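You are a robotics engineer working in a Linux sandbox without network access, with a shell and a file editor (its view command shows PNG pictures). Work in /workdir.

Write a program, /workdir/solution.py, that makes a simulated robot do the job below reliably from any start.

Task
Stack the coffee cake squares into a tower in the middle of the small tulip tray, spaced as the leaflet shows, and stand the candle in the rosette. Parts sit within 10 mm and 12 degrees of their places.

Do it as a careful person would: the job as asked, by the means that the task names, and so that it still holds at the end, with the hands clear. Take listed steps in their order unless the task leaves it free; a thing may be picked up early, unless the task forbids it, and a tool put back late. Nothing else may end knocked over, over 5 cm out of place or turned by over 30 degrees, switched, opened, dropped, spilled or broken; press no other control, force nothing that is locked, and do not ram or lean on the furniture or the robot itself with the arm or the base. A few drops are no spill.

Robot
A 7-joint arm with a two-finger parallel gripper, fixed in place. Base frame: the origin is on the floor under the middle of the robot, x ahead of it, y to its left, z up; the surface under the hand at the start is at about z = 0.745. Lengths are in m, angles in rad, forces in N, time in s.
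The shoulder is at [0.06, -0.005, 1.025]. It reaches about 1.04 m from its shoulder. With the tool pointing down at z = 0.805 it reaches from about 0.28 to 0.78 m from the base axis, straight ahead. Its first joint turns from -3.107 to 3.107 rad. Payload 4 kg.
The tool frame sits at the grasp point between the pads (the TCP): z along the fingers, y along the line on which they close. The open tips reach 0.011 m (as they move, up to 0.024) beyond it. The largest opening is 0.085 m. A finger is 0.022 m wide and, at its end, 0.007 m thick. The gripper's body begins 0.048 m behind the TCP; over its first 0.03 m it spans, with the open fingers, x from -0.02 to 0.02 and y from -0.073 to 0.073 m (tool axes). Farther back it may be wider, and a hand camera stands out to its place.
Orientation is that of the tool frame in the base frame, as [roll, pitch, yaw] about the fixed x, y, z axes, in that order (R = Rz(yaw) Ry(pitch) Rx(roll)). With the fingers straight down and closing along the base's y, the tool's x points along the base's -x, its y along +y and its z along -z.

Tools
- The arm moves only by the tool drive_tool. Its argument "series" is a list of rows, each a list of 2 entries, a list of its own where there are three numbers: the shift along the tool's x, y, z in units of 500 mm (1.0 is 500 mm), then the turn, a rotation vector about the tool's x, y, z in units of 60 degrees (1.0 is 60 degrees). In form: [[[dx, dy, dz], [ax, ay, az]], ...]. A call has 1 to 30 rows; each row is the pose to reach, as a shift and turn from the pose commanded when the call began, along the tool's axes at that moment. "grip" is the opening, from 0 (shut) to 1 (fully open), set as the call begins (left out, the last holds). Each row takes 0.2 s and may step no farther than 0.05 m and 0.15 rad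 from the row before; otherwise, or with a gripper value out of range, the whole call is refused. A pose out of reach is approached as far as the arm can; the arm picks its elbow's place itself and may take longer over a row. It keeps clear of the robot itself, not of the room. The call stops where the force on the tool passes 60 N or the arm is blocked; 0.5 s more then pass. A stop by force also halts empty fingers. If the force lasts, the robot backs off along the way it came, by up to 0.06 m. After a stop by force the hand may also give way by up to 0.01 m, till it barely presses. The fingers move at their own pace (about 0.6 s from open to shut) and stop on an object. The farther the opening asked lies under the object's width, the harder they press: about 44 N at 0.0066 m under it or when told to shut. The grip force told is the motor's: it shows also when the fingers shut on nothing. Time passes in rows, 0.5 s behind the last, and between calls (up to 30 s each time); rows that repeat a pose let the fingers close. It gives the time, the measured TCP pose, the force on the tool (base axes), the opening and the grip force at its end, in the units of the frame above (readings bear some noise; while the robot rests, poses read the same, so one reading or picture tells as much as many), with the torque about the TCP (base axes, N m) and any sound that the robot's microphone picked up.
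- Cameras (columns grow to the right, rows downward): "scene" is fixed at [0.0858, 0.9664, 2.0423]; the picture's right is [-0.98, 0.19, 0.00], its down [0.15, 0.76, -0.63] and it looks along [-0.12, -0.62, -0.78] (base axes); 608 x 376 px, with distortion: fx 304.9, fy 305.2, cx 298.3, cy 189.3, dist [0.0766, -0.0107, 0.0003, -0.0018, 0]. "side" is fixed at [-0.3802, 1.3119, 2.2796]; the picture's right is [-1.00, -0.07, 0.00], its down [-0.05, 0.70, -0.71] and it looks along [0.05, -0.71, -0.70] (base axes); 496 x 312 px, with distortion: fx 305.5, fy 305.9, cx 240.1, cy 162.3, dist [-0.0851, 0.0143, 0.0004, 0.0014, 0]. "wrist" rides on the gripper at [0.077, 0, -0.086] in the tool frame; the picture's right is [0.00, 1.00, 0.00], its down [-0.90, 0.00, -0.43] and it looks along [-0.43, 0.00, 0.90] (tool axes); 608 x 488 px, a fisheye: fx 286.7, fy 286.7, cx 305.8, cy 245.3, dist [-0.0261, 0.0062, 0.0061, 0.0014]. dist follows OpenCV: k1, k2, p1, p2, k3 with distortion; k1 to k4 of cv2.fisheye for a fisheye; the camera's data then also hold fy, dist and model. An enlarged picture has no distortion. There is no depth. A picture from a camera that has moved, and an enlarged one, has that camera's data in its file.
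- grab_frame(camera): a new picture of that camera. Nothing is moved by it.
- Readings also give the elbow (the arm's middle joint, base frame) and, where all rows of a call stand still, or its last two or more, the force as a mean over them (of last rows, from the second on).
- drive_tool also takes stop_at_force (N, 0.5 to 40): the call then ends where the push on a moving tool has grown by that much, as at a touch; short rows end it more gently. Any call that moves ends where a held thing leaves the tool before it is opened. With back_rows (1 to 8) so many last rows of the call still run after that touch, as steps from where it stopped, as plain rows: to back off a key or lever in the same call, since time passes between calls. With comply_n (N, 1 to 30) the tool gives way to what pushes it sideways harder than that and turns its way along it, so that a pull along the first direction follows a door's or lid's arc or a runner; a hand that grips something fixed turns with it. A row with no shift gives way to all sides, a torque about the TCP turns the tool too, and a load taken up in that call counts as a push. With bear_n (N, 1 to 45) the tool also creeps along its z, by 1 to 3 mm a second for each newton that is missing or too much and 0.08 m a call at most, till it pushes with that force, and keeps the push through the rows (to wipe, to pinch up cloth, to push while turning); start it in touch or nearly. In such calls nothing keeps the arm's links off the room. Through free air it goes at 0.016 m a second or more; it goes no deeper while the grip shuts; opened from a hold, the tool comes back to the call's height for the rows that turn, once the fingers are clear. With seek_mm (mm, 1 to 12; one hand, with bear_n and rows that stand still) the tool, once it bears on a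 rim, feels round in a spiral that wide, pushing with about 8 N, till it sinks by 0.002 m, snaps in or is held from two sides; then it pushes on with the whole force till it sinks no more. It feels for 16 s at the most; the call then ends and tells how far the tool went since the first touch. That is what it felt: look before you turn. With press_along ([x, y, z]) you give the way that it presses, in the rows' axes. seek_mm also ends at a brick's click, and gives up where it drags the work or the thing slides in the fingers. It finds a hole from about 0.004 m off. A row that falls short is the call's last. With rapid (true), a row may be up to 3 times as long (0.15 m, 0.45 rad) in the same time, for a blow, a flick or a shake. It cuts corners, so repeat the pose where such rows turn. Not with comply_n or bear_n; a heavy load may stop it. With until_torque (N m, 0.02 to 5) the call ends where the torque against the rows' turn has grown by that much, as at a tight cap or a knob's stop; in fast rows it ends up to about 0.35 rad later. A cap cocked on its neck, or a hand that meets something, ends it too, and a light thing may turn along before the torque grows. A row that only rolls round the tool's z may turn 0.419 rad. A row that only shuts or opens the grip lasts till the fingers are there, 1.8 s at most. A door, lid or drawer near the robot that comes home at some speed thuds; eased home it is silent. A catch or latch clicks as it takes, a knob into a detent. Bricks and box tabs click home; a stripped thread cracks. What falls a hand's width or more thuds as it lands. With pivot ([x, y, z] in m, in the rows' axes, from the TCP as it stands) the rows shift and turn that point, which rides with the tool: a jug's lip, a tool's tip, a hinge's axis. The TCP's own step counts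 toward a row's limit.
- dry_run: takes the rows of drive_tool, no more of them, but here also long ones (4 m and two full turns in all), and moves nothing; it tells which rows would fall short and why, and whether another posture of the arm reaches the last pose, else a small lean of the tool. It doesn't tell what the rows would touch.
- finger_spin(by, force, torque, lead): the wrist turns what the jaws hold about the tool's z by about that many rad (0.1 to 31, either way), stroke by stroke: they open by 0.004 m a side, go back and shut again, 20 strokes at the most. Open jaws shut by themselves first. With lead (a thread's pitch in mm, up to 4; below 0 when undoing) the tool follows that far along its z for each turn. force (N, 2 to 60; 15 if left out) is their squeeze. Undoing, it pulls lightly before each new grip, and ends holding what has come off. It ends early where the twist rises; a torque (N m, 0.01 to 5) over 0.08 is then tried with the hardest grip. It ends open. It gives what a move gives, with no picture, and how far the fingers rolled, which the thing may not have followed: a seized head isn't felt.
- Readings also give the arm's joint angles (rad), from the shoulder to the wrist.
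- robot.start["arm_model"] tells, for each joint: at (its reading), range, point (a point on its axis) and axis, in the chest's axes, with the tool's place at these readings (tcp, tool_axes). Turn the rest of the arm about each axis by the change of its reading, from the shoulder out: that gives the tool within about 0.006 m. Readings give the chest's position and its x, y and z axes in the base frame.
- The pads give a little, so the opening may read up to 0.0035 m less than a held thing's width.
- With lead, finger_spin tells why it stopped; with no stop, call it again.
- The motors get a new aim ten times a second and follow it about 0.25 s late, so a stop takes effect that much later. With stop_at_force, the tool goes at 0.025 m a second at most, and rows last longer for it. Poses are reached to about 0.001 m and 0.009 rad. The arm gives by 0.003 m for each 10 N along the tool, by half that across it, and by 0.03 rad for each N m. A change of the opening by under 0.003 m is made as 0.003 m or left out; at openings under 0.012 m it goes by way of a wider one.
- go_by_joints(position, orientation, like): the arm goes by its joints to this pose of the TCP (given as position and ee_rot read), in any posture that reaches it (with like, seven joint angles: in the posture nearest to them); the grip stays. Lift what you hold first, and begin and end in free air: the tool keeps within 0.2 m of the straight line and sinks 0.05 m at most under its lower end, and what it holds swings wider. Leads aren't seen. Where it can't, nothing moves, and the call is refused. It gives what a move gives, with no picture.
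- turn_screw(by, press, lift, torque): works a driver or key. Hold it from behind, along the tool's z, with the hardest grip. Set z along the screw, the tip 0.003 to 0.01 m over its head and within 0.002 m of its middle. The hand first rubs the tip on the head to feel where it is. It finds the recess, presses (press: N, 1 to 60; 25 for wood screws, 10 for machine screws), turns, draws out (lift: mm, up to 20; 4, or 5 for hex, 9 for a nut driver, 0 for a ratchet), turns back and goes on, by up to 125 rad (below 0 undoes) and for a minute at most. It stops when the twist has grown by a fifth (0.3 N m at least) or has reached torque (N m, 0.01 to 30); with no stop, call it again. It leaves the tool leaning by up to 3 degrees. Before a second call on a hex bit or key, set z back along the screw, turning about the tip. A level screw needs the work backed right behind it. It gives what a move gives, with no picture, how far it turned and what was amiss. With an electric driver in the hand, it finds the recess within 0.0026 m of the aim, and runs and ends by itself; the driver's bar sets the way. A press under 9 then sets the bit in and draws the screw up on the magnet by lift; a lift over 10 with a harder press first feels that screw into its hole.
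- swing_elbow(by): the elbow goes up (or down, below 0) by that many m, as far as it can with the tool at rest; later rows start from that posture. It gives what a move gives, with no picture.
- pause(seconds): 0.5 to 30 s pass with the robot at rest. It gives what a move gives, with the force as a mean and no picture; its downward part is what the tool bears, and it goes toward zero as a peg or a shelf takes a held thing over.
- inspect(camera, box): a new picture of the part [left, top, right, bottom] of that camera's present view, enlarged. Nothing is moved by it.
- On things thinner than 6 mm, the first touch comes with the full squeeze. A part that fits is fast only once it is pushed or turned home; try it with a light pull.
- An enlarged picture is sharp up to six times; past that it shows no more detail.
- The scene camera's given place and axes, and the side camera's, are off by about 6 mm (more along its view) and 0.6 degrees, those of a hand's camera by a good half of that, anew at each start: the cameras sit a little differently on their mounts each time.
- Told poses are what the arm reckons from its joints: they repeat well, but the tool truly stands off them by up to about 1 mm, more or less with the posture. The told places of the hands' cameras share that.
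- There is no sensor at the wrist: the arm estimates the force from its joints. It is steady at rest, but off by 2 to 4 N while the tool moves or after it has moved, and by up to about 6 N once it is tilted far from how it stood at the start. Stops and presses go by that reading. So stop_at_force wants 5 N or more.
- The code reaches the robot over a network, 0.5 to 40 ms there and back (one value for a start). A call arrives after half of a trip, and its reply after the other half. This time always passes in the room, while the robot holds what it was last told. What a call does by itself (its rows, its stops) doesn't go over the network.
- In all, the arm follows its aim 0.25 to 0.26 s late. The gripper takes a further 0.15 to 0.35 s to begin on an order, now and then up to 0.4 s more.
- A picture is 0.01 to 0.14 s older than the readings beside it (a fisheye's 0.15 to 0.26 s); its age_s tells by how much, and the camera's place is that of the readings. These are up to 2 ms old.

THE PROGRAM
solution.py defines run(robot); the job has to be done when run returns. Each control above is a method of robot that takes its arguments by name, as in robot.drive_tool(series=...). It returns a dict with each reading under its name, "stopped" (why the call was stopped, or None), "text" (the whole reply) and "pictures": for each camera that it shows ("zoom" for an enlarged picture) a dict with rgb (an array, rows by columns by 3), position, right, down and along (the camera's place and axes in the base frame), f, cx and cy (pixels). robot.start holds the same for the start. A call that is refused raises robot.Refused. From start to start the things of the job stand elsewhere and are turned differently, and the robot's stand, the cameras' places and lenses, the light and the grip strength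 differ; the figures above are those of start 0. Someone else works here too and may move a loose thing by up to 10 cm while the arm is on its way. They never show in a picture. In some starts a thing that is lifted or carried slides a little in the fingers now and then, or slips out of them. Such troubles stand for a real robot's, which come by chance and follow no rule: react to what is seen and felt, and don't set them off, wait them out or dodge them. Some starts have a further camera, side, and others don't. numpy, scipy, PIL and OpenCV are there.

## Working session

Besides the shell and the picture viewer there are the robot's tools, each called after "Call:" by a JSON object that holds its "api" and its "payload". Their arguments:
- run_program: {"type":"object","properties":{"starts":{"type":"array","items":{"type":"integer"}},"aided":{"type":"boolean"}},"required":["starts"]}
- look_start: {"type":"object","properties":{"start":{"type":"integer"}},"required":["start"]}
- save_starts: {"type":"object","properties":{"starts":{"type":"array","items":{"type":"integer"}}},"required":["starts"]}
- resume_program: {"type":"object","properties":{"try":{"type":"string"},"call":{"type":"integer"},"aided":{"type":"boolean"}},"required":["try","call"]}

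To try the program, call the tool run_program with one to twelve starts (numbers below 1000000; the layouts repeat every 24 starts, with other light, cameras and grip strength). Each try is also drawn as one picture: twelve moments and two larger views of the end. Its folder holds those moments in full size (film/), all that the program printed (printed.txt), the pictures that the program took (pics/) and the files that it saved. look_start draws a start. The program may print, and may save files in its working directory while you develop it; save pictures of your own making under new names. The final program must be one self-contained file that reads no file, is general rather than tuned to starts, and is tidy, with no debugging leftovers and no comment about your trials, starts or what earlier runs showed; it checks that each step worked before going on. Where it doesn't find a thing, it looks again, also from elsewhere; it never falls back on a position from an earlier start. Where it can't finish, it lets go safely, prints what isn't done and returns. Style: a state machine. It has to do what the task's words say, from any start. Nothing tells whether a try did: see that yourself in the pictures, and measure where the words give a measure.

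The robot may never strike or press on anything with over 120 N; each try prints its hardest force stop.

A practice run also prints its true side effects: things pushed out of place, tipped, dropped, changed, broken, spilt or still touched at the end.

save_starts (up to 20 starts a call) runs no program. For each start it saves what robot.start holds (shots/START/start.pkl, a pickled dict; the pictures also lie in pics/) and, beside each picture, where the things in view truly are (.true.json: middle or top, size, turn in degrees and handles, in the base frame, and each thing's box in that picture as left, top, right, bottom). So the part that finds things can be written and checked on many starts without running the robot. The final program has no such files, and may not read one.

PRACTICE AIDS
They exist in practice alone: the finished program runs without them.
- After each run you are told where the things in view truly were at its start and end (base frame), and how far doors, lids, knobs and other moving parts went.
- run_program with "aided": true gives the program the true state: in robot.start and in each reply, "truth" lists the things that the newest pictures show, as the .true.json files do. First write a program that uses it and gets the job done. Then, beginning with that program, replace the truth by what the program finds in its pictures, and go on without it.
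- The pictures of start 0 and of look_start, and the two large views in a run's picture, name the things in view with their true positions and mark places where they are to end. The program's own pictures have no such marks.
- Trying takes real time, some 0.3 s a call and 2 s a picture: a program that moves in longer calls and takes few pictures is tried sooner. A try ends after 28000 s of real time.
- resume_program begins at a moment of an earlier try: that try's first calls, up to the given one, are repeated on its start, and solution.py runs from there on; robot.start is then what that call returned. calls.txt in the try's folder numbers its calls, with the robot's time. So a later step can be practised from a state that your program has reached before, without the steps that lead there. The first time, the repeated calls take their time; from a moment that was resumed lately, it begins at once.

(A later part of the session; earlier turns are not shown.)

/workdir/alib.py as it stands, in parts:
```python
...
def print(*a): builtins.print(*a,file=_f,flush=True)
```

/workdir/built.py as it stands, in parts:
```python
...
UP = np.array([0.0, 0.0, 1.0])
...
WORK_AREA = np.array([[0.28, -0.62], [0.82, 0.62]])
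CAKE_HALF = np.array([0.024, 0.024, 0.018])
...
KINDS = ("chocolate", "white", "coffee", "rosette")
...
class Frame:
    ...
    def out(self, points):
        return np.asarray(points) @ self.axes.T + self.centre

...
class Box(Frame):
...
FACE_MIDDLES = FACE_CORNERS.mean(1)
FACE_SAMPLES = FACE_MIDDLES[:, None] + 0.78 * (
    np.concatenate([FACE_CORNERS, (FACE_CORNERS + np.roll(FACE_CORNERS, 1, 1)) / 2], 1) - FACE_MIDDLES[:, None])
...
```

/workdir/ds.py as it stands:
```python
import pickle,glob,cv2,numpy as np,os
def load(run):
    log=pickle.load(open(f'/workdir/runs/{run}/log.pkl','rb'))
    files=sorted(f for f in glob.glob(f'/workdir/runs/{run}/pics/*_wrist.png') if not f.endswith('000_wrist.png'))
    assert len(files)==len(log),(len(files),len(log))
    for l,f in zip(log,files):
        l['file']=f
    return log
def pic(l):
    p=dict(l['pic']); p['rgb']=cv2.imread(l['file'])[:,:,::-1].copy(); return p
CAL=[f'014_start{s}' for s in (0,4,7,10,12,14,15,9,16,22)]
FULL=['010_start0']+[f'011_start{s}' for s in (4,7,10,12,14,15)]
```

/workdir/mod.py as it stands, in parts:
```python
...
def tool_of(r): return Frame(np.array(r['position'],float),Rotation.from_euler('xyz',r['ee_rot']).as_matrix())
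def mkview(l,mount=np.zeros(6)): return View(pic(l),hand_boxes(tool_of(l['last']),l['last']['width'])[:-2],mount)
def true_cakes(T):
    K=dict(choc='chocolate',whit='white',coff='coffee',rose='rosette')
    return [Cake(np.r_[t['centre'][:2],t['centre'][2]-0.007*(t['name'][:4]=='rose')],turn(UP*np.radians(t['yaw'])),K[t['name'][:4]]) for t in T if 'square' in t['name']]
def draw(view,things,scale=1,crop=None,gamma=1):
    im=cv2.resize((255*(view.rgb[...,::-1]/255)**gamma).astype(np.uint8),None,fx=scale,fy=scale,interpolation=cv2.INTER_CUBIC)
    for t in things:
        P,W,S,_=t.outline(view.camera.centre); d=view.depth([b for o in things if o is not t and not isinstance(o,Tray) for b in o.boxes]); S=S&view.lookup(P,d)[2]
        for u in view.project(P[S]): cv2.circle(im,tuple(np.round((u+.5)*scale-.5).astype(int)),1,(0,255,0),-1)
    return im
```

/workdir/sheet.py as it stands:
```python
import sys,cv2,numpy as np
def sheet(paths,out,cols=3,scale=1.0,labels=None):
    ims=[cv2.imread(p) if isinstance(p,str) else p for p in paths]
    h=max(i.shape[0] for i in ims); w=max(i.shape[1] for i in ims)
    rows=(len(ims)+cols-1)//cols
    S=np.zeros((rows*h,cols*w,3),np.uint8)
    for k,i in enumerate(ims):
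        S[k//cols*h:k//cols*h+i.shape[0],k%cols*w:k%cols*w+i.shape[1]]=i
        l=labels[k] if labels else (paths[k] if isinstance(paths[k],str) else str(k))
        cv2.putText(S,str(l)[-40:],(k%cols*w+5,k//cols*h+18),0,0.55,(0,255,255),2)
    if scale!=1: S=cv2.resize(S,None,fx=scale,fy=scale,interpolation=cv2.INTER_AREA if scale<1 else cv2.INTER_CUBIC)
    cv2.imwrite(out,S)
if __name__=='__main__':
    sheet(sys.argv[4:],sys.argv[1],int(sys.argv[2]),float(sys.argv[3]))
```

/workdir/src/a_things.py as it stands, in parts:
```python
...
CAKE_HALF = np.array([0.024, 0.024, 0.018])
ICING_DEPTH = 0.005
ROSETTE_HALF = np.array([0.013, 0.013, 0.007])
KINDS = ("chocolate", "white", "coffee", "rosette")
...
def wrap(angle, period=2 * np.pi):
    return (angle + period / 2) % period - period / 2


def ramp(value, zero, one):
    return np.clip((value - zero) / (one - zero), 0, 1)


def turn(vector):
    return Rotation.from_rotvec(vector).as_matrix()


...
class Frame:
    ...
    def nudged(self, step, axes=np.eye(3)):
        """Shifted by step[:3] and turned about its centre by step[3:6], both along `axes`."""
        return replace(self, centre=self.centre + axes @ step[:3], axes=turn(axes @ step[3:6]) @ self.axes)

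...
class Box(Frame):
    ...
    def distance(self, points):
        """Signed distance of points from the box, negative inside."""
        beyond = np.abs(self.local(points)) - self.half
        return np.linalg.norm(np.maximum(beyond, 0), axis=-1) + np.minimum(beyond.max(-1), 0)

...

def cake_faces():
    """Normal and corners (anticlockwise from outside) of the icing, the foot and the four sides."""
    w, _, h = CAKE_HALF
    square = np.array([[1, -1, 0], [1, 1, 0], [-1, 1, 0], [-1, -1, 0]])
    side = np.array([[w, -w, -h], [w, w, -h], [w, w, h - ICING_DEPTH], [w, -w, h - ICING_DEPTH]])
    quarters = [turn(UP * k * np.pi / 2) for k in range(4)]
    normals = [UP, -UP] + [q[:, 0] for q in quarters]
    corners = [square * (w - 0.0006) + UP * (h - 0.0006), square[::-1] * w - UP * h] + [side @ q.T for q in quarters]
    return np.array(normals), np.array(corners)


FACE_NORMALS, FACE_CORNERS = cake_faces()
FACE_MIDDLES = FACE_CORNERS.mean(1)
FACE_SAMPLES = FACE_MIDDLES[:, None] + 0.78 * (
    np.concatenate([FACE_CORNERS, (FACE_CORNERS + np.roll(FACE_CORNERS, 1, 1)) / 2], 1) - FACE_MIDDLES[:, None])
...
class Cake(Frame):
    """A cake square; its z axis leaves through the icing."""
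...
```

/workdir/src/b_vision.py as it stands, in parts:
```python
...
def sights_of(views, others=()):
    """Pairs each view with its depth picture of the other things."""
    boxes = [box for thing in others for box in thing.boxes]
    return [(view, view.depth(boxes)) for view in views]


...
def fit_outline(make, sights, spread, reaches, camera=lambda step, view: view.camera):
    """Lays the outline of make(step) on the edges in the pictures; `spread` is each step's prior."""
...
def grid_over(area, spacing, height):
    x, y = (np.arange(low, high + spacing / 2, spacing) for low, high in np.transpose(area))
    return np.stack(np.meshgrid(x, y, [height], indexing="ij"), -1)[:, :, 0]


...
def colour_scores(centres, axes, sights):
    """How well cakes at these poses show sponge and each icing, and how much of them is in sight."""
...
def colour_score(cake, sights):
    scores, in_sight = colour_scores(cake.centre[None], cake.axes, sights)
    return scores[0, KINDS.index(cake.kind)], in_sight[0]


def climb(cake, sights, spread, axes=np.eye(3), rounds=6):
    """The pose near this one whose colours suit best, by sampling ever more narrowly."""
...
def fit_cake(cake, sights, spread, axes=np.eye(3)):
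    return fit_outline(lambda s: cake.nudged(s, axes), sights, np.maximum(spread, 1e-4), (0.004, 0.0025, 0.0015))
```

```bash
cd /workdir; cat >> src/b_vision.py <<'EOF'

@dataclass
class Sighting:
    """A cake with the evidence for it."""
    cake: Cake
    colour: float
    support: float
    points: int

    @property
    def merit(self):
        return self.colour + self.support if self.points >= 12 else 0.0


def sight_cake(cake, sights, spread, axes=np.eye(3)):
    fit = fit_cake(cake, sights, spread, axes)
    return Sighting(fit.thing, colour_score(fit.thing, sights)[0], fit.support, fit.points)


def overlap(cake, others):
    """How deep the cake would stand in the other things."""
    inner = cake.out(np.vstack([FACE_MIDDLES, FACE_SAMPLES.reshape(-1, 3), np.zeros(3)]))
    return max([-box.distance(inner).min() for thing in others for box in thing.boxes], default=-1)


def cake_seeds(sights, area, feet, attitudes, kinds, others, count):
    """The poses of a coarse grid that stand out by their colours, best first."""
    columns = [KINDS.index(kind) for kind in kinds]
    seeds = []
    for foot in feet:
        ground = grid_over(area, 0.009, foot)
        vacant = np.ones(ground.shape[:2], bool)
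        for box in (box for thing in others for box in thing.boxes):
            vacant &= box.distance(ground + UP * CAKE_HALF[2]) > 0.012
        scores = np.zeros(ground.shape[:2] + (len(attitudes), len(kinds)))
        lifts = [Box(UP, axes, CAKE_HALF).height * UP for axes in attitudes]
        for k, axes in enumerate(attitudes):
            colours, in_sight = colour_scores(ground[vacant] + lifts[k], axes, sights)
            scores[vacant, k] = colours[:, columns] * ramp(in_sight, 0, 1)[:, None]
        best = scores.max((2, 3))
        for i, j in zip(*np.nonzero((best == maximum_filter(best, 5)) & (best > 0.3))):
            k, kind = np.unravel_index(scores[i, j].argmax(), scores.shape[2:])
            seeds.append((best[i, j], Cake(ground[i, j] + lifts[k], attitudes[k], kinds[kind])))
    return [cake for _, cake in sorted(seeds, key=lambda seed: -seed[0])[:count]]

EOF
cat > t2.py <<'EOF'
from mod import *
import time,pickle
M=pickle.load(open('mounts.pkl','rb'))
UPR=[turn(UP*a) for a in np.radians(np.arange(0,90,15))]
for r in CAL:
    L=load(r); V=[mkview(l,M[int(r.split('start')[1])]) for l in L]
    T=true_cakes(L[0]['truth']); t0=time.time()
    S=sights_of(V)
    seeds=cake_seeds(S,WORK_AREA,[0.752],UPR,KINDS,[],40); t1=time.time()
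    print(r,len(seeds),t1-t0)
    for c in seeds:
        s0=colour_score(c,S); c2=climb(c,S,[.005,.005,.005,0,0,.15],rounds=4)
        s=sight_cake(c2,S,[.004,.004,.004,.05,.05,.1]); t=min(T,key=lambda t:np.linalg.norm(t.centre-s.cake.centre))
        if r in(CAL[0],CAL[7]) or s.merit<1.35 or t.kind!=c.kind or np.linalg.norm(t.centre-s.cake.centre)>0.002: print('  ',c.kind[:4],t.kind[:4],c.centre,np.array(s0),(s.cake.centre-t.centre)*1e3,np.degrees([wrap(s.cake.yaw-t.yaw,np.pi/2),s.cake.tilt]),np.array([s.colour,s.support]),s.points)
    print(time.time()-t1)
EOF
python3 t2.py 2>&1 | cut -c1-150 | head -150
```

```text
014_start0 24 1.338487148284912
   choc choc [ 0.66 -0.29  0.77] [0.89 7.62] [ 1.53 -0.53 -0.21] [0.48 1.42] [0.91 0.89] 322
   choc choc [ 0.74 -0.29  0.77] [0.83 5.16] [ 1.74 -0.01 -0.38] [0.   1.13] [0.88 0.88] 251
   choc choc [ 0.66 -0.37  0.77] [0.81 5.56] [ 1.53 -1.18 -0.01] [-0.91  0.97] [0.85 0.81] 267
   coff coff [ 0.58 -0.29  0.77] [0.8  7.99] [ 1.14 -0.42  1.42] [0.96 3.35] [0.9  0.87] 427
   coff coff [0.74 0.25 0.77] [0.8 5.1] [-0.29  1.95  2.39] [-1.54  1.82] [0.87 0.88] 281
   whit whit [0.66 0.17 0.77] [0.78 7.37] [-0.28  1.73  2.21] [0.2  0.45] [0.85 0.78] 418
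   coff coff [0.58 0.17 0.77] [0.76 7.73] [-0.19  1.23  2.63] [0.12 2.33] [0.89 0.87] 420
   choc choc [ 0.58 -0.37  0.77] [0.76 6.75] [ 1.3  -1.13 -0.64] [-1.33  1.27] [0.8  0.83] 296
   whit whit [ 0.5  -0.29  0.77] [0.75 7.42] [ 0.3 -0.7  1.2] [0.14 2.12] [0.82 0.9 ] 394
   coff coff [0.49 0.25 0.77] [0.72 6.03] [-1.18  0.62  2.95] [-0.04  3.06] [0.8  0.85] 367
   whit whit [0.5  0.16 0.77] [0.72 6.38] [-1.14  0.82  2.19] [1.25 1.22] [0.83 0.89] 373
   whit whit [ 0.5  -0.37  0.77] [0.72 6.6 ] [ 0.56 -1.21  0.53] [-0.71  2.65] [0.77 0.86] 378
   choc choc [0.58 0.25 0.77] [0.7  6.59] [-0.49  1.46  1.76] [-0.84  1.05] [0.83 0.84] 297
   rose rose [0.66 0.25 0.77] [0.65 5.42] [-0.31  1.43  2.24] [-1.2   1.75] [0.8  0.81] 325
   whit choc [ 0.65 -0.11  0.77] [0.47 8.5 ] [-15.64 174.1  -20.95] [-23.63   3.93] [0.47 0.05] 608
   whit coff [ 0.59 -0.06  0.77] [0.46 8.41] [  6.16 219.67 -24.17] [39.68  3.  ] [0.5 0.2] 544
   choc choc [ 0.62 -0.38  0.77] [0.44 6.05] [-33.14  -5.23  -1.23] [8.99 4.62] [0.41 0.32] 279
   whit coff [0.54 0.   0.77] [0.44 8.94] [ -35.03 -160.5    -3.12] [-5.66  4.42] [0.41 0.21] 600
   whit whit [0.66 0.03 0.77] [0.39 8.76] [   3.36 -131.1   -11.61] [-4.95  3.1 ] [0.4  0.18] 608
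   whit whit [0.66 0.06 0.77] [0.38 9.25] [ -0.01 -91.94 -16.92] [-40.72   5.1 ] [0.41 0.26] 560
   whit whit [ 0.52 -0.08  0.77] [0.35 8.78] [ 26.96 200.71  -4.92] [-32.36   3.89] [0.34 0.23] 584
   whit choc [ 0.8  -0.16  0.77] [0.33 7.8 ] [ 68.28 121.23  -1.23] [-21.04  10.1 ] [0.35 0.31] 421
   whit choc [ 0.8  -0.06  0.77] [0.32 8.56] [ 71.28 220.47 -10.66] [0.52 9.59] [0.39 0.35] 481
   whit whit [ 0.51 -0.2   0.77] [0.3  8.05] [ 11.88  82.59 -12.5 ] [-16.38  10.61] [0.34 0.28] 487
1.2308964729309082
014_start4 23 1.2529711723327637
   coff coff [0.74 0.25 0.77] [0.75 4.96] [-0.65  1.88  1.31] [-0.38  0.39] [0.81 0.9 ] 279
   coff coff [0.58 0.17 0.77] [0.7  7.74] [-0.31  1.16  1.97] [-0.27  1.76] [0.81 0.83] 421
   coff coff [ 0.58 -0.29  0.77] [0.7  7.97] [0.27 0.48 2.75] [0.38 3.1 ] [0.77 0.75] 426
   coff coff [0.49 0.25 0.77] [0.69 5.79] [-1.63  2.3   0.55] [1.12 2.58] [0.73 0.74] 351
   rose rose [0.65 0.27 0.77] [0.68 4.86] [-0.94  1.22  1.73] [-0.04  1.26] [0.74 0.81] 297
   whit whit [ 0.5  -0.37  0.77] [0.67 6.39] [-0.19  0.72  2.44] [0.58 1.68] [0.66 0.85] 366
   whit whit [0.5  0.16 0.77] [0.67 6.65] [-1.29  1.25  1.35] [0.25 0.5 ] [0.71 0.81] 386
   whit whit [ 0.5  -0.29  0.77] [0.64 7.18] [-0.44  0.71  2.97] [-0.8  1.2] [0.67 0.8 ] 399
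   choc choc [ 0.66 -0.38  0.77] [0.63 5.17] [0.03 0.56 2.18] [0.7  0.35] [0.71 0.74] 260
   whit choc [ 0.63 -0.11  0.77] [0.48 8.39] [-28.   177.75 -26.66] [-37.03   1.39] [0.51 0.08] 576
   whit coff [ 0.57 -0.06  0.77] [0.47 8.27] [ -6.07 218.35 -23.4 ] [39.67  4.55] [0.51 0.17] 544
   whit whit [0.52 0.   0.77] [0.45 8.8 ] [  28.94 -165.01   -1.9 ] [-0.49  9.16] [0.39 0.14] 570
   whit whit [0.64 0.02 0.77] [0.39 8.82] [  -6.36 -143.16  -13.53] [-3.7   3.21] [0.4  0.17] 616
   whit whit [ 0.65 -0.01  0.77] [0.39 8.68] [  -2.94 -165.34  -19.84] [38.43  5.9 ] [0.4  0.27] 592
   whit whit [0.65 0.06 0.77] [0.37 9.31] [ -5.89 -95.85 -21.98] [-26.92   3.16] [0.42 0.17] 565
   whit choc [ 0.79 -0.16  0.77] [0.32 7.61] [ 57.83 125.22   2.85] [-41.49   0.15] [0.33 0.2 ] 443
   whit choc [ 0.8  -0.06  0.77] [0.31 8.59] [ 70.77 220.4  -12.9 ] [-1.13 12.25] [0.39 0.26] 483
   whit whit [0.82 0.04 0.77] [0.31 7.66] [ 167.76 -125.97    2.74] [-43.37   2.03] [0.32 0.21] 445
1.184746265411377
014_start7 36 1.2585253715515137
   coff coff [0.49 0.36 0.77] [0.82 4.64] [-2.33  1.9   0.72] [0.16 1.98] [0.82 0.88] 306
   coff coff [0.73 0.35 0.77] [0.81 5.02] [-0.87  3.07 -0.3 ] [0.38 1.15] [0.85 0.96] 304
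   whit whit [0.65 0.27 0.77] [0.81 6.62] [-0.66  2.03  0.19] [-0.06  1.17] [0.82 0.96] 375
   coff whit [ 0.47 -0.62  0.77] [0.79 1.89] [ -63.5  -275.08   15.09] [-43.94   1.31] [0.82 0.14] 114
   coff whit [ 0.44 -0.62  0.77] [0.77 1.69] [ -85.53 -268.99   26.47] [-44.77   1.82] [0.79 0.17] 104
   coff coff [ 0.58 -0.19  0.77] [0.76 8.5 ] [0.29 0.56 2.04] [0.09 3.83] [0.83 0.82] 463
   choc choc [0.58 0.36 0.77] [0.72 5.25] [-1.55  2.67 -0.88] [1.08 1.72] [0.78 0.92] 246
   whit whit [0.5  0.27 0.77] [0.71 6.58] [-1.64  1.22  1.1 ] [0.23 1.4 ] [0.83 0.88] 367
   coff whit [ 0.33 -0.6   0.77] [0.71 1.17] [-201.43 -254.6     7.15] [39.12  3.83] [0.67 0.22] 82
   choc choc [ 0.74 -0.19  0.77] [0.71 5.63] [0.83 1.2  1.42] [-0.18  2.16] [0.8 0.9] 275
   rose rose [0.65 0.35 0.77] [0.7  4.78] [-1.27  2.63 -0.23] [-0.03  1.05] [0.77 0.97] 319
   whit whit [ 0.5  -0.19  0.77] [0.7  6.99] [-0.44  0.72  2.06] [0.   1.99] [0.8  0.92] 377
   coff whit [ 0.54 -0.62  0.77] [0.68 2.97] [  10.77 -285.26   18.38] [-30.72   3.33] [0.79 0.15] 150
   coff whit [ 0.66 -0.62  0.77] [0.52 2.68] [ 124.63 -268.9     7.47] [-13.43   1.95] [0.52 0.07] 147
   coff whit [ 0.69 -0.62  0.77] [0.51 2.45] [ 164.18 -266.62    9.23] [-24.1    0.86] [0.53 0.07] 135
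   whit choc [ 0.64 -0.01  0.77] [0.51 8.61] [ -3.69 170.33 -24.92] [-1.87  2.22] [0.52 0.07] 600
   whit coff [0.57 0.06 0.77] [0.49 7.67] [  -1.72 -207.15  -15.54] [-42.11   2.73] [0.49 0.23] 524
   whit coff [0.58 0.04 0.77] [0.49 8.02] [ -3.34 220.62 -25.81] [-28.11   3.  ] [0.5  0.21] 478
   whit whit [0.51 0.12 0.77] [0.48 8.48] [   5.77 -156.53  -10.75] [2.59 1.21] [0.49 0.1 ] 618
   whit whit [0.66 0.12 0.77] [0.47 8.1 ] [  17.66 -150.67  -26.44] [2.78 9.49] [0.41 0.29] 616
   whit whit [0.51 0.07 0.77] [0.44 7.76] [  13.81 -177.69   -2.14] [5.53 3.15] [0.43 0.16] 596
   coff whit [ 0.76 -0.62  0.77] [0.44 2.1 ] [ 229.68 -273.84   15.1 ] [-38.98   3.99] [0.44 0.14] 112
   whit whit [0.65 0.16 0.77] [0.44 8.61] [   6.64 -108.52  -16.  ] [-3.04  7.05] [0.4  0.16] 588
   whit whit [0.51 0.02 0.77] [0.38 7.59] [ 17.14 198.63   0.48] [-32.62   0.53] [0.39 0.21] 526
   whit whit [ 0.51 -0.01  0.77] [0.38 7.77] [  1.93 170.44 -25.65] [-36.92   7.2 ] [0.47 0.28] 494
   whit choc [0.8  0.04 0.77] [0.36 8.88] [ 67.61 217.9   -5.15] [10.32  4.94] [0.39 0.24] 522
   choc coff [0.82 0.61 0.77] [0.34 1.1 ] [ 95.52 265.78   2.87] [-11.15   0.51] [0.36 0.11] 24
   whit whit [0.81 0.13 0.77] [0.33 7.51] [ 157.4  -142.08   -1.5 ] [40.93  6.86] [0.31 0.31] 460
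   whit whit [ 0.51 -0.1   0.77] [0.33 7.98] [  0.21  80.03 -15.44] [-16.3    7.29] [0.42 0.22] 474
   whit choc [ 0.8  -0.06  0.77] [0.33 8.97] [ 66.72 121.82   0.59] [-10.53   2.74] [0.35 0.33] 500
   whit rose [0.69 0.47 0.77] [0.31 4.57] [ 32.35 125.66  -2.74] [ 6.05 16.86] [0.36 0.46] 288
1.7530629634857178
014_start10 25 1.2426857948303223
   whit whit [ 0.49 -0.3   0.77] [0.73 6.15] [-1.27  1.02  3.33] [-0.42  1.81] [0.82 0.89] 363
   choc choc [ 0.65 -0.3   0.77] [0.72 5.93] [-1.47  0.73  2.18] [0.74 2.02] [0.82 0.84] 264
   choc choc [ 0.73 -0.3   0.77] [0.72 4.78] [-0.18  1.24  2.14] [0.24 1.44] [0.75 0.88] 240
   coff coff [0.49 0.25 0.77] [0.72 5.45] [-1.97  1.96  3.25] [-0.03  2.48] [0.76 0.8 ] 336
   coff coff [0.74 0.25 0.77] [0.71 4.69] [-1.68  2.11  2.32] [0.51 0.75] [0.78 0.84] 288
   coff coff [ 0.57 -0.3   0.77] [0.71 7.37] [-0.8   1.29  3.32] [1.12 3.51] [0.81 0.83] 372
   coff coff [0.58 0.17 0.77] [0.69 7.53] [-1.22  1.36  3.56] [-0.43  1.13] [0.78 0.88] 408
   whit whit [0.66 0.17 0.77] [0.66 5.95] [-1.17  1.54  2.32] [-0.39  0.81] [0.76 0.89] 369
   whit whit [ 0.49 -0.38  0.77] [0.66 5.48] [-0.72  1.13  3.12] [0.75 2.57] [0.64 0.85] 330
   choc choc [ 0.57 -0.38  0.77] [0.66 5.61] [-0.7   1.38  1.75] [-0.96  0.78] [0.7  0.84] 256
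   choc choc [0.58 0.25 0.77] [0.66 6.08] [-1.63  2.18  1.3 ] [0.7  1.45] [0.74 0.86] 271
   choc choc [ 0.65 -0.38  0.77] [0.66 4.84] [-1.04  0.71  1.78] [0.44 0.33] [0.69 0.79] 240
   whit whit [0.5  0.16 0.77] [0.65 6.28] [-1.55  1.18  3.57] [0.05 0.72] [0.8  0.87] 365
   rose rose [0.66 0.25 0.77] [0.61 4.79] [-1.53  1.68  1.95] [-0.84  1.43] [0.72 0.88] 296
   whit coff [ 0.62 -0.03  0.77] [0.47 8.32] [  33.89 -185.51  -21.67] [-36.46   1.67] [0.52 0.03] 552
   whit whit [ 0.53 -0.07  0.77] [0.46 8.38] [ 38.64 224.81 -10.04] [37.27  4.67] [0.43 0.18] 568
   whit whit [ 0.42 -0.07  0.77] [0.46 6.61] [-67.82 222.72  -2.71] [-26.38   4.44] [0.41 0.07] 432
   whit whit [ 0.4  -0.06  0.77] [0.46 6.66] [-85.04 226.19  -7.03] [-17.91   5.87] [0.44 0.12] 392
   whit whit [0.53 0.17 0.77] [0.45 7.06] [31.47  5.76 -2.22] [5.58 2.34] [0.36 0.25] 378
   whit whit [0.51 0.04 0.77] [0.39 8.36] [   6.15 -117.96  -23.45] [-13.    10.17] [0.4  0.26] 550
   whit whit [0.48 0.06 0.77] [0.39 8.12] [ -19.32 -109.96  -19.56] [-6.61  5.14] [0.38 0.17] 563
   whit whit [0.42 0.01 0.77] [0.33 7.06] [ -81.68 -147.71  -10.3 ] [-12.43   3.5 ] [0.34 0.24] 421
   whit choc [ 0.8  -0.06  0.77] [0.31 8.49] [ 72.76 239.55  -5.77] [0.89 5.08] [0.34 0.27] 506
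   whit choc [ 0.79 -0.16  0.77] [0.31 7.19] [ 65.25 144.99  -2.81] [-36.92   1.11] [0.32 0.23] 435
   whit whit [0.81 0.03 0.77] [0.3 7.6] [ 155.97 -137.82   -3.44] [30.85  4.44] [0.27 0.25] 483
1.2695112228393555
014_start12 25 1.1789326667785645
   coff coff [0.6  0.15 0.77] [0.83 7.85] [-0.22 -1.42  2.61] [0.95 3.63] [0.88 0.79] 423
   coff coff [0.74 0.25 0.77] [0.76 4.58] [-0.66 -1.14  2.64] [-0.03  1.36] [0.82 0.9 ] 272
   choc choc [ 0.65 -0.3   0.77] [0.72 7.32] [-0.49 -1.11  2.17] [0.13 2.41] [0.83 0.84] 314
   choc choc [ 0.65 -0.37  0.77] [0.7 5.3] [-0.1  -1.11  2.39] [-1.83  0.69] [0.75 0.78] 253
   coff coff [0.49 0.25 0.77] [0.7  5.57] [-1.14 -0.92  2.41] [0.41 3.42] [0.82 0.85] 349
   whit whit [0.5  0.16 0.77] [0.69 7.1 ] [-0.87 -1.21  2.79] [-0.6   1.04] [0.8  0.91] 373
   choc choc [ 0.73 -0.29  0.77] [0.69 5.38] [-0.45 -1.35  2.24] [0.45 2.25] [0.79 0.89] 260
   choc choc [ 0.57 -0.38  0.77] [0.69 6.13] [-0.02 -1.8   1.74] [-1.25  0.35] [0.78 0.73] 281
   whit whit [ 0.49 -0.4   0.77] [0.69 5.37] [-0.2  -0.93  3.48] [-0.17  1.89] [0.76 0.87] 344
   whit whit [0.66 0.16 0.77] [0.67 7.41] [-0.12 -1.17  3.17] [-0.39  1.14] [0.76 0.82] 406
   coff coff [ 0.57 -0.3   0.77] [0.67 7.45] [-0.69 -1.61  3.47] [-0.19  2.95] [0.82 0.81] 401
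   rose rose [0.66 0.24 0.77] [0.63 5.2 ] [-0.37 -1.12  2.06] [0.15 1.43] [0.78 0.85] 312
   whit whit [ 0.48 -0.3   0.77] [0.58 5.79] [-1.2  -0.75  3.35] [-0.12  1.77] [0.7  0.85] 339
   choc choc [ 0.69 -0.29  0.77] [0.48 7.04] [32.25 -3.76 -0.3 ] [-2.94  3.88] [0.44 0.29] 300
   whit coff [ 0.59 -0.04  0.77] [0.46 8.04] [  -7.17 -194.17  -15.11] [42.95  3.65] [0.49 0.18] 568
   whit coff [0.54 0.   0.77] [0.42 8.74] [ -51.82 -154.48    1.02] [-6.14  8.07] [0.36 0.13] 573
   whit choc [ 0.65 -0.12  0.77] [0.41 8.37] [ 21.07 178.35 -20.81] [-0.94 10.5 ] [0.38 0.11] 616
   choc choc [ 0.6  -0.38  0.77] [0.4  5.89] [-39.8  -10.79  -8.84] [-4.69  2.68] [0.37 0.34] 267
   whit whit [0.66 0.02 0.77] [0.38 8.52] [  11.58 -137.92  -13.41] [-5.27  1.79] [0.39 0.17] 600
   whit whit [0.66 0.06 0.77] [0.37 9.17] [   6.41 -101.28  -16.27] [43.3   4.78] [0.4  0.19] 578
   whit choc [ 0.79 -0.17  0.77] [0.33 7.4 ] [ 71.43 114.94  -0.7 ] [-40.08   4.11] [0.34 0.23] 434
   whit coff [0.31 0.6  0.77] [0.32 1.16] [-183.1   362.66   -6.93] [11.97  1.22] [0.3  0.36] 109
   whit choc [ 0.8  -0.08  0.77] [0.31 8.5 ] [ 81.22 209.05  -9.89] [-3.18 10.88] [0.38 0.32] 484
   whit rose [0.69 0.37 0.77] [0.3  4.45] [ 29.22 126.35  -8.01] [9.68 6.17] [0.28 0.47] 299
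1.2088429927825928
014_start14 27 1.225761890411377
   coff coff [0.58 0.17 0.77] [0.68 7.52] [0.03 1.14 2.71] [-0.46  1.73] [0.75 0.91] 405
   coff coff [0.74 0.25 0.77] [0.68 4.73] [0.48 1.22 1.85] [-0.34  0.22] [0.7  0.91] 272
   whit whit [0.5  0.16 0.77] [0.65 6.56] [-0.87  1.3   2.17] [-0.1   0.59] [0.64 0.88] 360
   whit whit [0.66 0.17 0.77] [0.65 6.94] [0.09 1.33 2.16] [-0.39  1.68] [0.7  0.87] 404
   coff coff [0.5  0.25 0.77] [0.63 5.71] [-0.78  1.14  2.29] [0.27 2.35] [0.67 0.91] 334
   whit whit [ 0.5  -0.29  0.77] [0.63 6.86] [-0.41  0.45  1.96] [-1.08  1.38] [0.62 0.86] 385
   rose rose [0.66 0.25 0.77] [0.6  4.82] [-0.05  1.7   1.67] [0.09 0.7 ] [0.7  0.88] 300
   whit choc [ 0.63 -0.11  0.77] [0.48 8.3 ] [-35.68 166.88 -25.41] [22.53  2.14] [0.5  0.05] 576
   whit coff [ 0.57 -0.06  0.77] [0.48 8.16] [ -3.   215.22 -28.89] [35.    3.96] [0.51 0.2 ] 544
   whit coff [ 0.57 -0.03  0.77] [0.48 8.16] [  -0.66 -196.84  -23.37] [-41.92  11.19] [0.49 0.19] 584
   whit whit [0.51 0.03 0.77] [0.44 8.64] [  11.38 -127.05  -35.3 ] [2.7  5.63] [0.41 0.12] 575
   whit whit [0.65 0.02 0.77] [0.39 8.67] [  -1.9  -134.11  -11.77] [-6.39  2.35] [0.41 0.16] 608
   whit whit [0.65 0.06 0.77] [0.38 9.25] [ -5.91 -99.33 -15.47] [36.5   3.67] [0.43 0.17] 566
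   whit whit [ 0.51 -0.08  0.77] [0.36 8.69] [ 21.68 201.49  -0.11] [-13.69   7.05] [0.34 0.19] 593
   whit choc [ 0.79 -0.16  0.77] [0.33 7.62] [ 58.76 123.3    1.95] [-42.83   1.8 ] [0.33 0.2 ] 444
   whit whit [0.82 0.04 0.77] [0.32 7.57] [ 166.37 -128.23    2.31] [-43.97   2.45] [0.31 0.23] 447
   whit choc [ 0.8  -0.06  0.77] [0.32 8.49] [ 65.26 218.66 -12.43] [7.04 6.74] [0.35 0.17] 515
```

```bash
cd /workdir; cat > t3.py <<'EOF'
from mod import *
import pickle
M=pickle.load(open('mounts.pkl','rb'))
ims=[]
for r,ks in(('010_start0',(3,33,57,82)),('011_start15',(4,40,64,10))):
    L=load(r)
    for k in ks:
        l=L[k]; v=mkview(l,M[int(r.split('start')[1])]); im=draw(v,true_cakes(l['truth']),2.5,gamma=0.6); ims.append(im[150:1000,350:1200])
sheet(ims[:6],'v/a.png',3,0.78)
EOF
python3 t3.py
```

```text
(no output)
```

View /workdir/v/a.png

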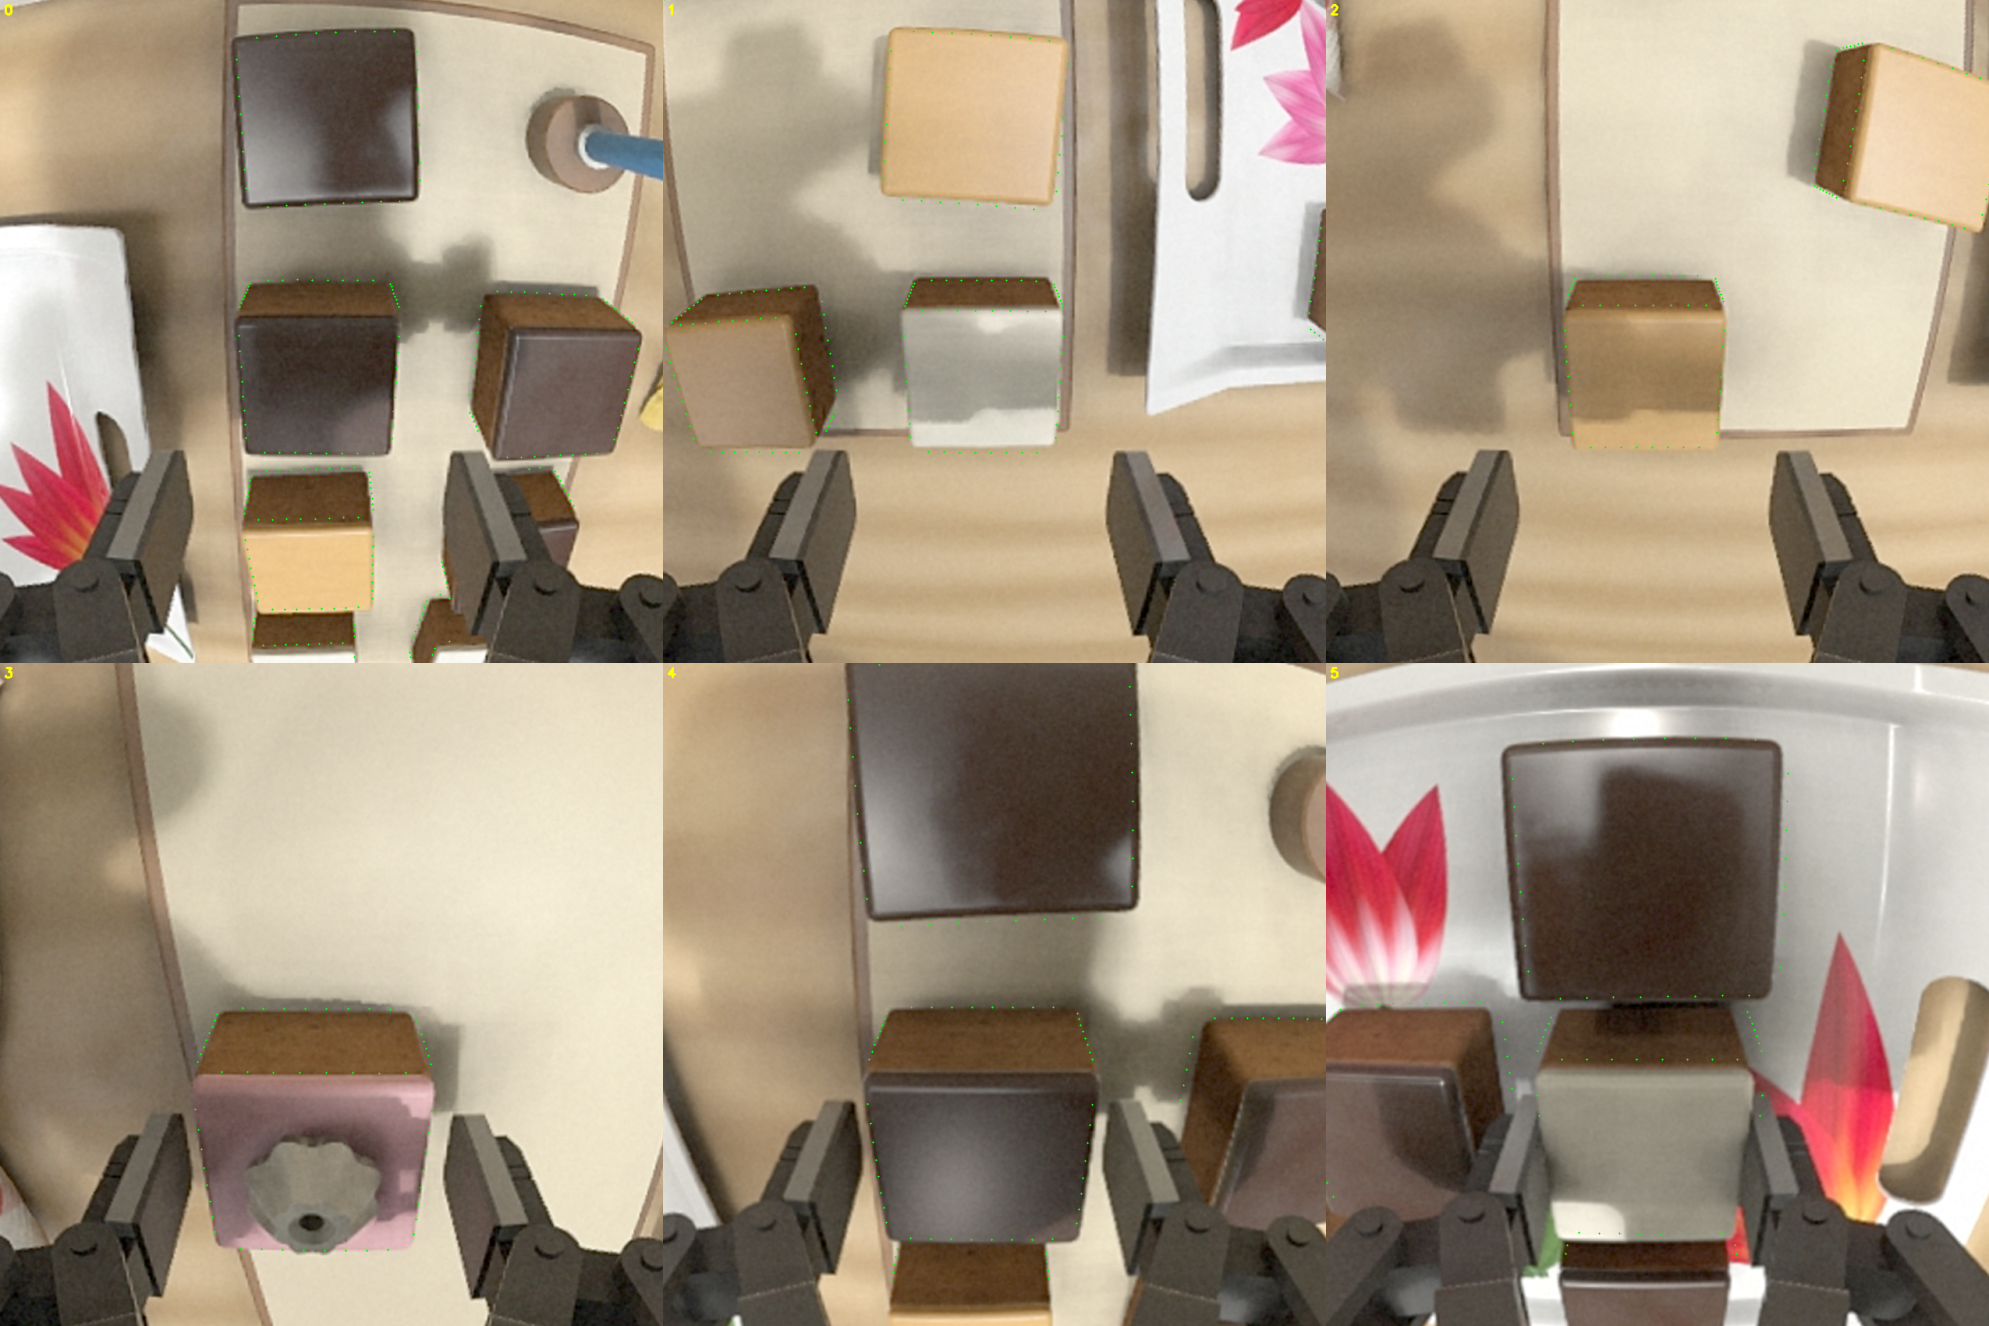

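```bash
cd /workdir; cat > t4.py <<'EOF'
from mod import *
import pickle
M=pickle.load(open('mounts.pkl','rb'))
def setshape(s):
    w1,z1,v,w2,d,w3,z3=s; h=0.018
    square = np.array([[1, -1, 0], [1, 1, 0], [-1, 1, 0], [-1, -1, 0]])
    side = np.array([[w1, -v, -h+z1], [w1, v, -h+z1], [w2, v, h - d], [w2, -v, h - d]])
    quarters = [turn(UP * k * np.pi / 2) for k in range(4)]
    C=np.array([square * w3 + UP * (h - z3), square[::-1] * w1 - UP * h] + [side @ q.T for q in quarters])
    W=np.roll(C,-1,1)-C
    return C[:, :, None] + W[:, :, None] * np.linspace(0.12, 0.88, 8)[:, None]
s0=np.array([.0235,0,.023,.024,.004,.0234,.0006])
for r in FULL:
    n=int(r.split('start')[1]); L=load(r)[:14]+load(f'014_start{n}'); V=[mkview(l,M[n]) for l in L]
    T=true_cakes(L[0]['truth']); TT=[true_cakes(l['truth']) for l in L]; out=[]
    for t in T:
        if abs(t.centre[2]-0.773)>0.001: continue
        S=[sights_of([v],[o for o in tt if np.linalg.norm(o.centre-t.centre)>0.002])[0] for v,tt in zip(V,TT) if any(np.linalg.norm(o.centre-t.centre)<0.0005 for o in tt)]
        class C2(Cake):
            def outline(self,eye):
                built.EDGE_POINTS=self.E; return Cake.outline(self,eye)
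        def make(s):
            c=t.nudged(np.r_[s[:2],0,0,0,s[2]]); c=C2(c.centre,c.axes,c.kind); object.__setattr__(c,'E',setshape(s0+s[3:])); return c
        f=fit_outline(make,S,[.003,.003,.05]+[.001]*7,(0.003,0.002,0.0015)); out.append(np.r_[(s0+f.step[3:])*1e3,f.support])
    print(r,np.median(out,0),np.std(out,0))
EOF
python3 t4.py
```

```text
010_start0 [23.83  1.29 23.35 23.73  1.75 23.36 -0.13  0.83] [0.51 0.99 0.41 0.65 1.54 0.44 1.21 0.04]
011_start4 [23.57  1.86 23.05 23.65  3.14 23.36 -0.26  0.83] [0.45 0.73 0.39 0.6  1.37 0.31 1.1  0.05]
011_start7 [23.55  0.83 23.3  23.47  3.99 23.57 -0.06  0.91] [0.23 0.99 0.4  0.47 1.55 0.3  1.01 0.03]
011_start10 [23.44  2.09 23.32 23.4   2.16 23.55 -0.77  0.91] [0.25 0.79 0.24 0.48 1.62 0.33 0.74 0.03]
011_start12 [23.49  2.4  23.31 23.55  2.06 23.44 -0.84  0.9 ] [0.51 1.77 0.41 0.51 1.67 0.33 0.68 0.04]
011_start14 [23.45  1.87 23.2  23.49  3.23 23.47 -0.29  0.84] [0.33 0.83 0.41 0.74 1.36 0.41 1.36 0.04]
011_start15 [23.6   2.15 23.39 23.45  2.16 23.67 -0.37  0.91] [0.38 0.75 0.24 0.47 1.44 0.22 0.76 0.03]
```

```bash
cd /workdir; python3 - <<'EOF'
s=open('src/a_things.py').read()
old=s[s.index('def cake_faces():'):s.index('FACE_NORMALS, FACE_CORNERS')]
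new='''def cake_faces():
    """Normal and corners (anticlockwise from outside) of the icing, the foot and the four sides.

    The corners are where the rounded edges appear to be."""
    half, foot, icing, top = 0.0235, -0.0164, 0.0152, 0.0183
    square = half * np.array([[1, -1, 0], [1, 1, 0], [-1, 1, 0], [-1, -1, 0]])
    side = square[[0, 1, 1, 0]] + np.outer([foot, foot, icing, icing], UP)
    quarters = [turn(UP * k * np.pi / 2) for k in range(4)]
    normals = [UP, -UP] + [quarter[:, 0] for quarter in quarters]
    corners = [square + UP * top, square[::-1] + UP * foot] + [side @ quarter.T for quarter in quarters]
    return np.array(normals), np.array(corners)


'''
s=s.replace(old,new).replace('ICING_DEPTH = 0.005\n','')
open('src/a_things.py','w').write(s)
EOF
cat > t5.py <<'EOF'
from mod import *
import pickle,collections
M=pickle.load(open('mounts.pkl','rb')); rng=np.random.default_rng(1)
R=collections.defaultdict(list); bad=[]
for r in FULL:
    n=int(r.split('start')[1]); L=load(r)
    for k,l in enumerate(L):
        if l['tag'] not in('hover','at','lifted','above','down','placed'): continue
        v=mkview(l,M[n]); T=true_cakes(l['truth']); tool=tool_of(l['last'])
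        if not T: continue
        t=min(T,key=lambda t:np.linalg.norm((t.centre-tool.out([0,0,.02]))*[1,1,.3])); others=[o for o in T if o is not t]
        if np.linalg.norm((t.centre-tool.out([0,0,.02]))[:2])>0.012: continue
        if any(x['tilt']>3 for x in l['truth'] if 'square' in x['name'] and np.linalg.norm(x['centre']-t.centre)<0.01): continue
        S=sights_of([v],others)
        held=l['tag'] in('lifted','above','down')
        if held: sp=np.array([.003,.001,.004,.02,.08,.03]); ax=tool.axes
        else: sp=np.array([.003,.003,.001,.01,.01,.06]); ax=np.eye(3)
        g=t.nudged(sp*rng.uniform(-1,1,6),ax)
        s=sight_cake(g,S,sp,ax)
        e=np.r_[(s.cake.centre-t.centre)@tool.axes*1e3 if held else (s.cake.centre-t.centre)*1e3,np.degrees([wrap(s.cake.yaw-t.yaw,np.pi/2),s.cake.tilt]),s.colour,s.support,s.points]
        R[l['tag']].append(e)
        if np.abs(e[:3]).max()>3.5 or s.merit<1.0: bad.append((r,k,l['tag'],t.kind,e,draw(v,others+[s.cake],1,gamma=.6)[120:420,150:460]))
        g=t.nudged(np.r_[rng.choice([-1,1],2)*rng.uniform(.007,.03,2),0,0,0,0]); s=sight_cake(g,S,sp,ax)
        if np.linalg.norm(s.cake.centre-t.centre)>0.005: R['off'].append(np.r_[0,0,0,0,0,s.colour,s.support,s.points])
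for k,v in R.items():
    print(k,len(v)); print(np.percentile(v,[1,10,50,90,99],axis=0))
print(len(bad))
for b in bad[:24]: print(b[:5])
sheet([b[5] for b in bad[:24]],'v/a.png',6,1)
EOF
time python3 t5.py
```

```text
hover 116
[[-2.21 -2.27 -1.8  -0.74  0.11  0.79  0.86 48.  ]
 [-1.18 -1.03 -1.21 -0.33  0.2   0.83  0.93 48.  ]
 [-0.02  0.16  0.04  0.23  0.41  0.9   0.98 56.  ]
 [ 1.41  1.33  1.33  0.8   0.67  0.93  1.   56.  ]
 [ 2.05  1.99  3.28  1.4   0.94  0.94  1.   56.  ]]
off 624
[[ 0.    0.    0.    0.    0.    0.04  0.03 20.  ]
 [ 0.    0.    0.    0.    0.    0.12  0.13 28.3 ]
 [ 0.    0.    0.    0.    0.    0.27  0.26 44.  ]
 [ 0.    0.    0.    0.    0.    0.46  0.44 54.  ]
 [ 0.    0.    0.    0.    0.    0.68  0.57 56.  ]]
at 114
[[-1.82 -1.71 -2.03 -0.85  0.07  0.75  0.86 48.  ]
 [-0.94 -0.92 -0.97 -0.44  0.24  0.84  0.9  48.  ]
 [ 0.02  0.01  0.29  0.08  0.47  0.93  0.96 56.  ]
 [ 0.92  0.72  1.61  0.56  0.84  0.95  1.   56.  ]
 [ 1.75  1.12  2.75  0.84  1.02  0.96  1.   56.  ]]
lifted 113
[[-6.39 -1.66 -7.6  -2.15  0.17  0.61  0.58 33.12]
 [-5.28 -0.73 -0.35 -1.14  0.61  0.73  0.73 34.  ]
 [-3.58  0.06  3.14 -0.01  2.1   0.89  0.81 42.  ]
 [-0.86  1.17  9.49  1.    5.23  0.94  0.96 53.6 ]
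 [ 0.42  1.72 12.    1.44  8.97  0.96  1.   56.  ]]
above 96
[[-5.7  -2.05 -2.52 -2.43  0.25  0.63  0.62 34.  ]
 [-4.78 -1.53 -0.3  -1.18  0.76  0.72  0.72 34.  ]
 [-2.96 -0.05  2.4  -0.15  1.86  0.86  0.8  42.  ]
 [-0.02  1.22  5.39  1.21  5.49  0.95  0.9  44.  ]
 [ 2.56  2.18 10.79  2.1   7.21  0.96  0.95 45.  ]]
down 92
[[-6.3  -1.64 -4.76 -2.22  0.65  0.57  0.66 29.82]
 [-5.03 -0.8  -0.64 -1.53  1.28  0.7   0.74 34.  ]
 [-3.74  0.01  2.98 -0.08  3.9   0.86  0.82 35.  ]
 [-0.02  1.35  4.13  0.91  5.93  0.93  0.94 43.  ]
 [ 2.8   2.17  5.22  1.56  7.33  0.95  0.97 45.  ]]
placed 93
[[-2.61 -1.42 -1.39 -0.76  0.08  0.63  0.86 35.28]
 [-1.6  -0.94 -0.23 -0.38  0.17  0.72  0.93 48.  ]
 [-0.77  0.15  0.69  0.09  0.37  0.81  0.98 56.  ]
 [ 0.44  1.06  1.42  0.54  0.54  0.88  1.   56.  ]
 [ 1.02  1.35  2.63  0.98  0.76  0.93  1.   56.  ]]
170
('010_start0', 11, 'lifted', 'chocolate', array([-3.81, -0.15,  2.8 , -0.37,  0.38,  0.89,  0.76, 34.  ]))
('010_start0', 17, 'lifted', 'chocolate', array([-3.63, -0.23,  2.54, -0.01,  1.18,  0.82,  0.74, 34.  ]))
('010_start0', 19, 'down', 'chocolate', array([-3.86,  0.95,  3.1 ,  1.11,  1.47,  0.8 ,  0.74, 35.  ]))
('010_start0', 23, 'lifted', 'chocolate', array([-4.5 ,  0.23,  2.62,  1.22,  1.38,  0.8 ,  0.74, 34.  ]))
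('010_start0', 24, 'above', 'chocolate', array([-3.79, -0.12,  2.99,  1.95,  3.16,  0.79,  0.74, 35.  ]))
('010_start0', 25, 'down', 'chocolate', array([-4.49, -0.12,  2.93,  0.12,  3.9 ,  0.79,  0.74, 34.  ]))
('010_start0', 35, 'lifted', 'white', array([-5.68, -0.57,  4.7 ,  0.31,  5.69,  0.92,  0.82, 42.  ]))
('010_start0', 37, 'down', 'white', array([-5.82,  0.18,  5.13,  0.31,  3.9 ,  0.87,  0.91, 42.  ]))
('010_start0', 41, 'lifted', 'white', array([-6.01, -0.03, 12.01,  0.11,  1.51,  0.95,  0.85, 41.  ]))
('010_start0', 42, 'above', 'white', array([-5.6 ,  0.09,  5.63,  0.8 ,  6.3 ,  0.91,  0.78, 42.  ]))
('010_start0', 43, 'down', 'white', array([-4.78,  0.06,  4.82, -1.46,  6.29,  0.92,  0.82, 42.  ]))
('010_start0', 54, 'above', 'white', array([-2.99,  0.59,  3.82,  0.85,  3.26,  0.92,  0.79, 42.  ]))
('010_start0', 55, 'down', 'white', array([-4.17, -0.25,  3.35,  0.27,  4.9 ,  0.89,  1.  , 34.  ]))
('010_start0', 65, 'lifted', 'coffee', array([-4.86,  0.16,  3.98, -0.06,  5.13,  0.91,  0.83, 42.  ]))
('010_start0', 67, 'down', 'coffee', array([-4.73, -0.24,  3.93,  0.29,  4.76,  0.91,  0.95, 36.  ]))
('010_start0', 71, 'lifted', 'coffee', array([-4.34, -0.42,  9.7 ,  0.43,  1.72,  0.93,  0.93, 43.  ]))
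('010_start0', 73, 'down', 'coffee', array([-4.37, -0.57,  3.91, -0.66,  5.1 ,  0.9 ,  0.89, 34.  ]))
('010_start0', 77, 'lifted', 'coffee', array([-6.19, -0.03, 11.88,  0.31,  0.41,  0.93,  0.97, 40.  ]))
('010_start0', 79, 'down', 'coffee', array([-4.79, -0.14,  4.54,  0.11,  7.19,  0.87,  0.94, 34.  ]))
('010_start0', 83, 'lifted', 'rosette', array([-3.67, -0.25,  6.34,  0.11,  0.48,  0.78,  0.94, 42.  ]))
('010_start0', 84, 'above', 'rosette', array([-2.96, -0.53,  6.96,  0.06,  0.71,  0.78,  0.86, 42.  ]))
('010_start0', 85, 'down', 'rosette', array([-3.67, -0.11,  3.47, -0.07,  4.65,  0.73,  0.92, 35.  ]))
('011_start4', 5, 'lifted', 'chocolate', array([-4.37, -0.58,  3.65, -1.44,  1.88,  0.88,  0.61, 34.  ]))
('011_start4', 11, 'lifted', 'chocolate', array([-5.3 ,  0.13,  8.8 ,  0.74,  1.63,  0.91,  0.76, 34.  ]))
real	0m55.966s
user	0m54.429s
sys	0m0.971s
```

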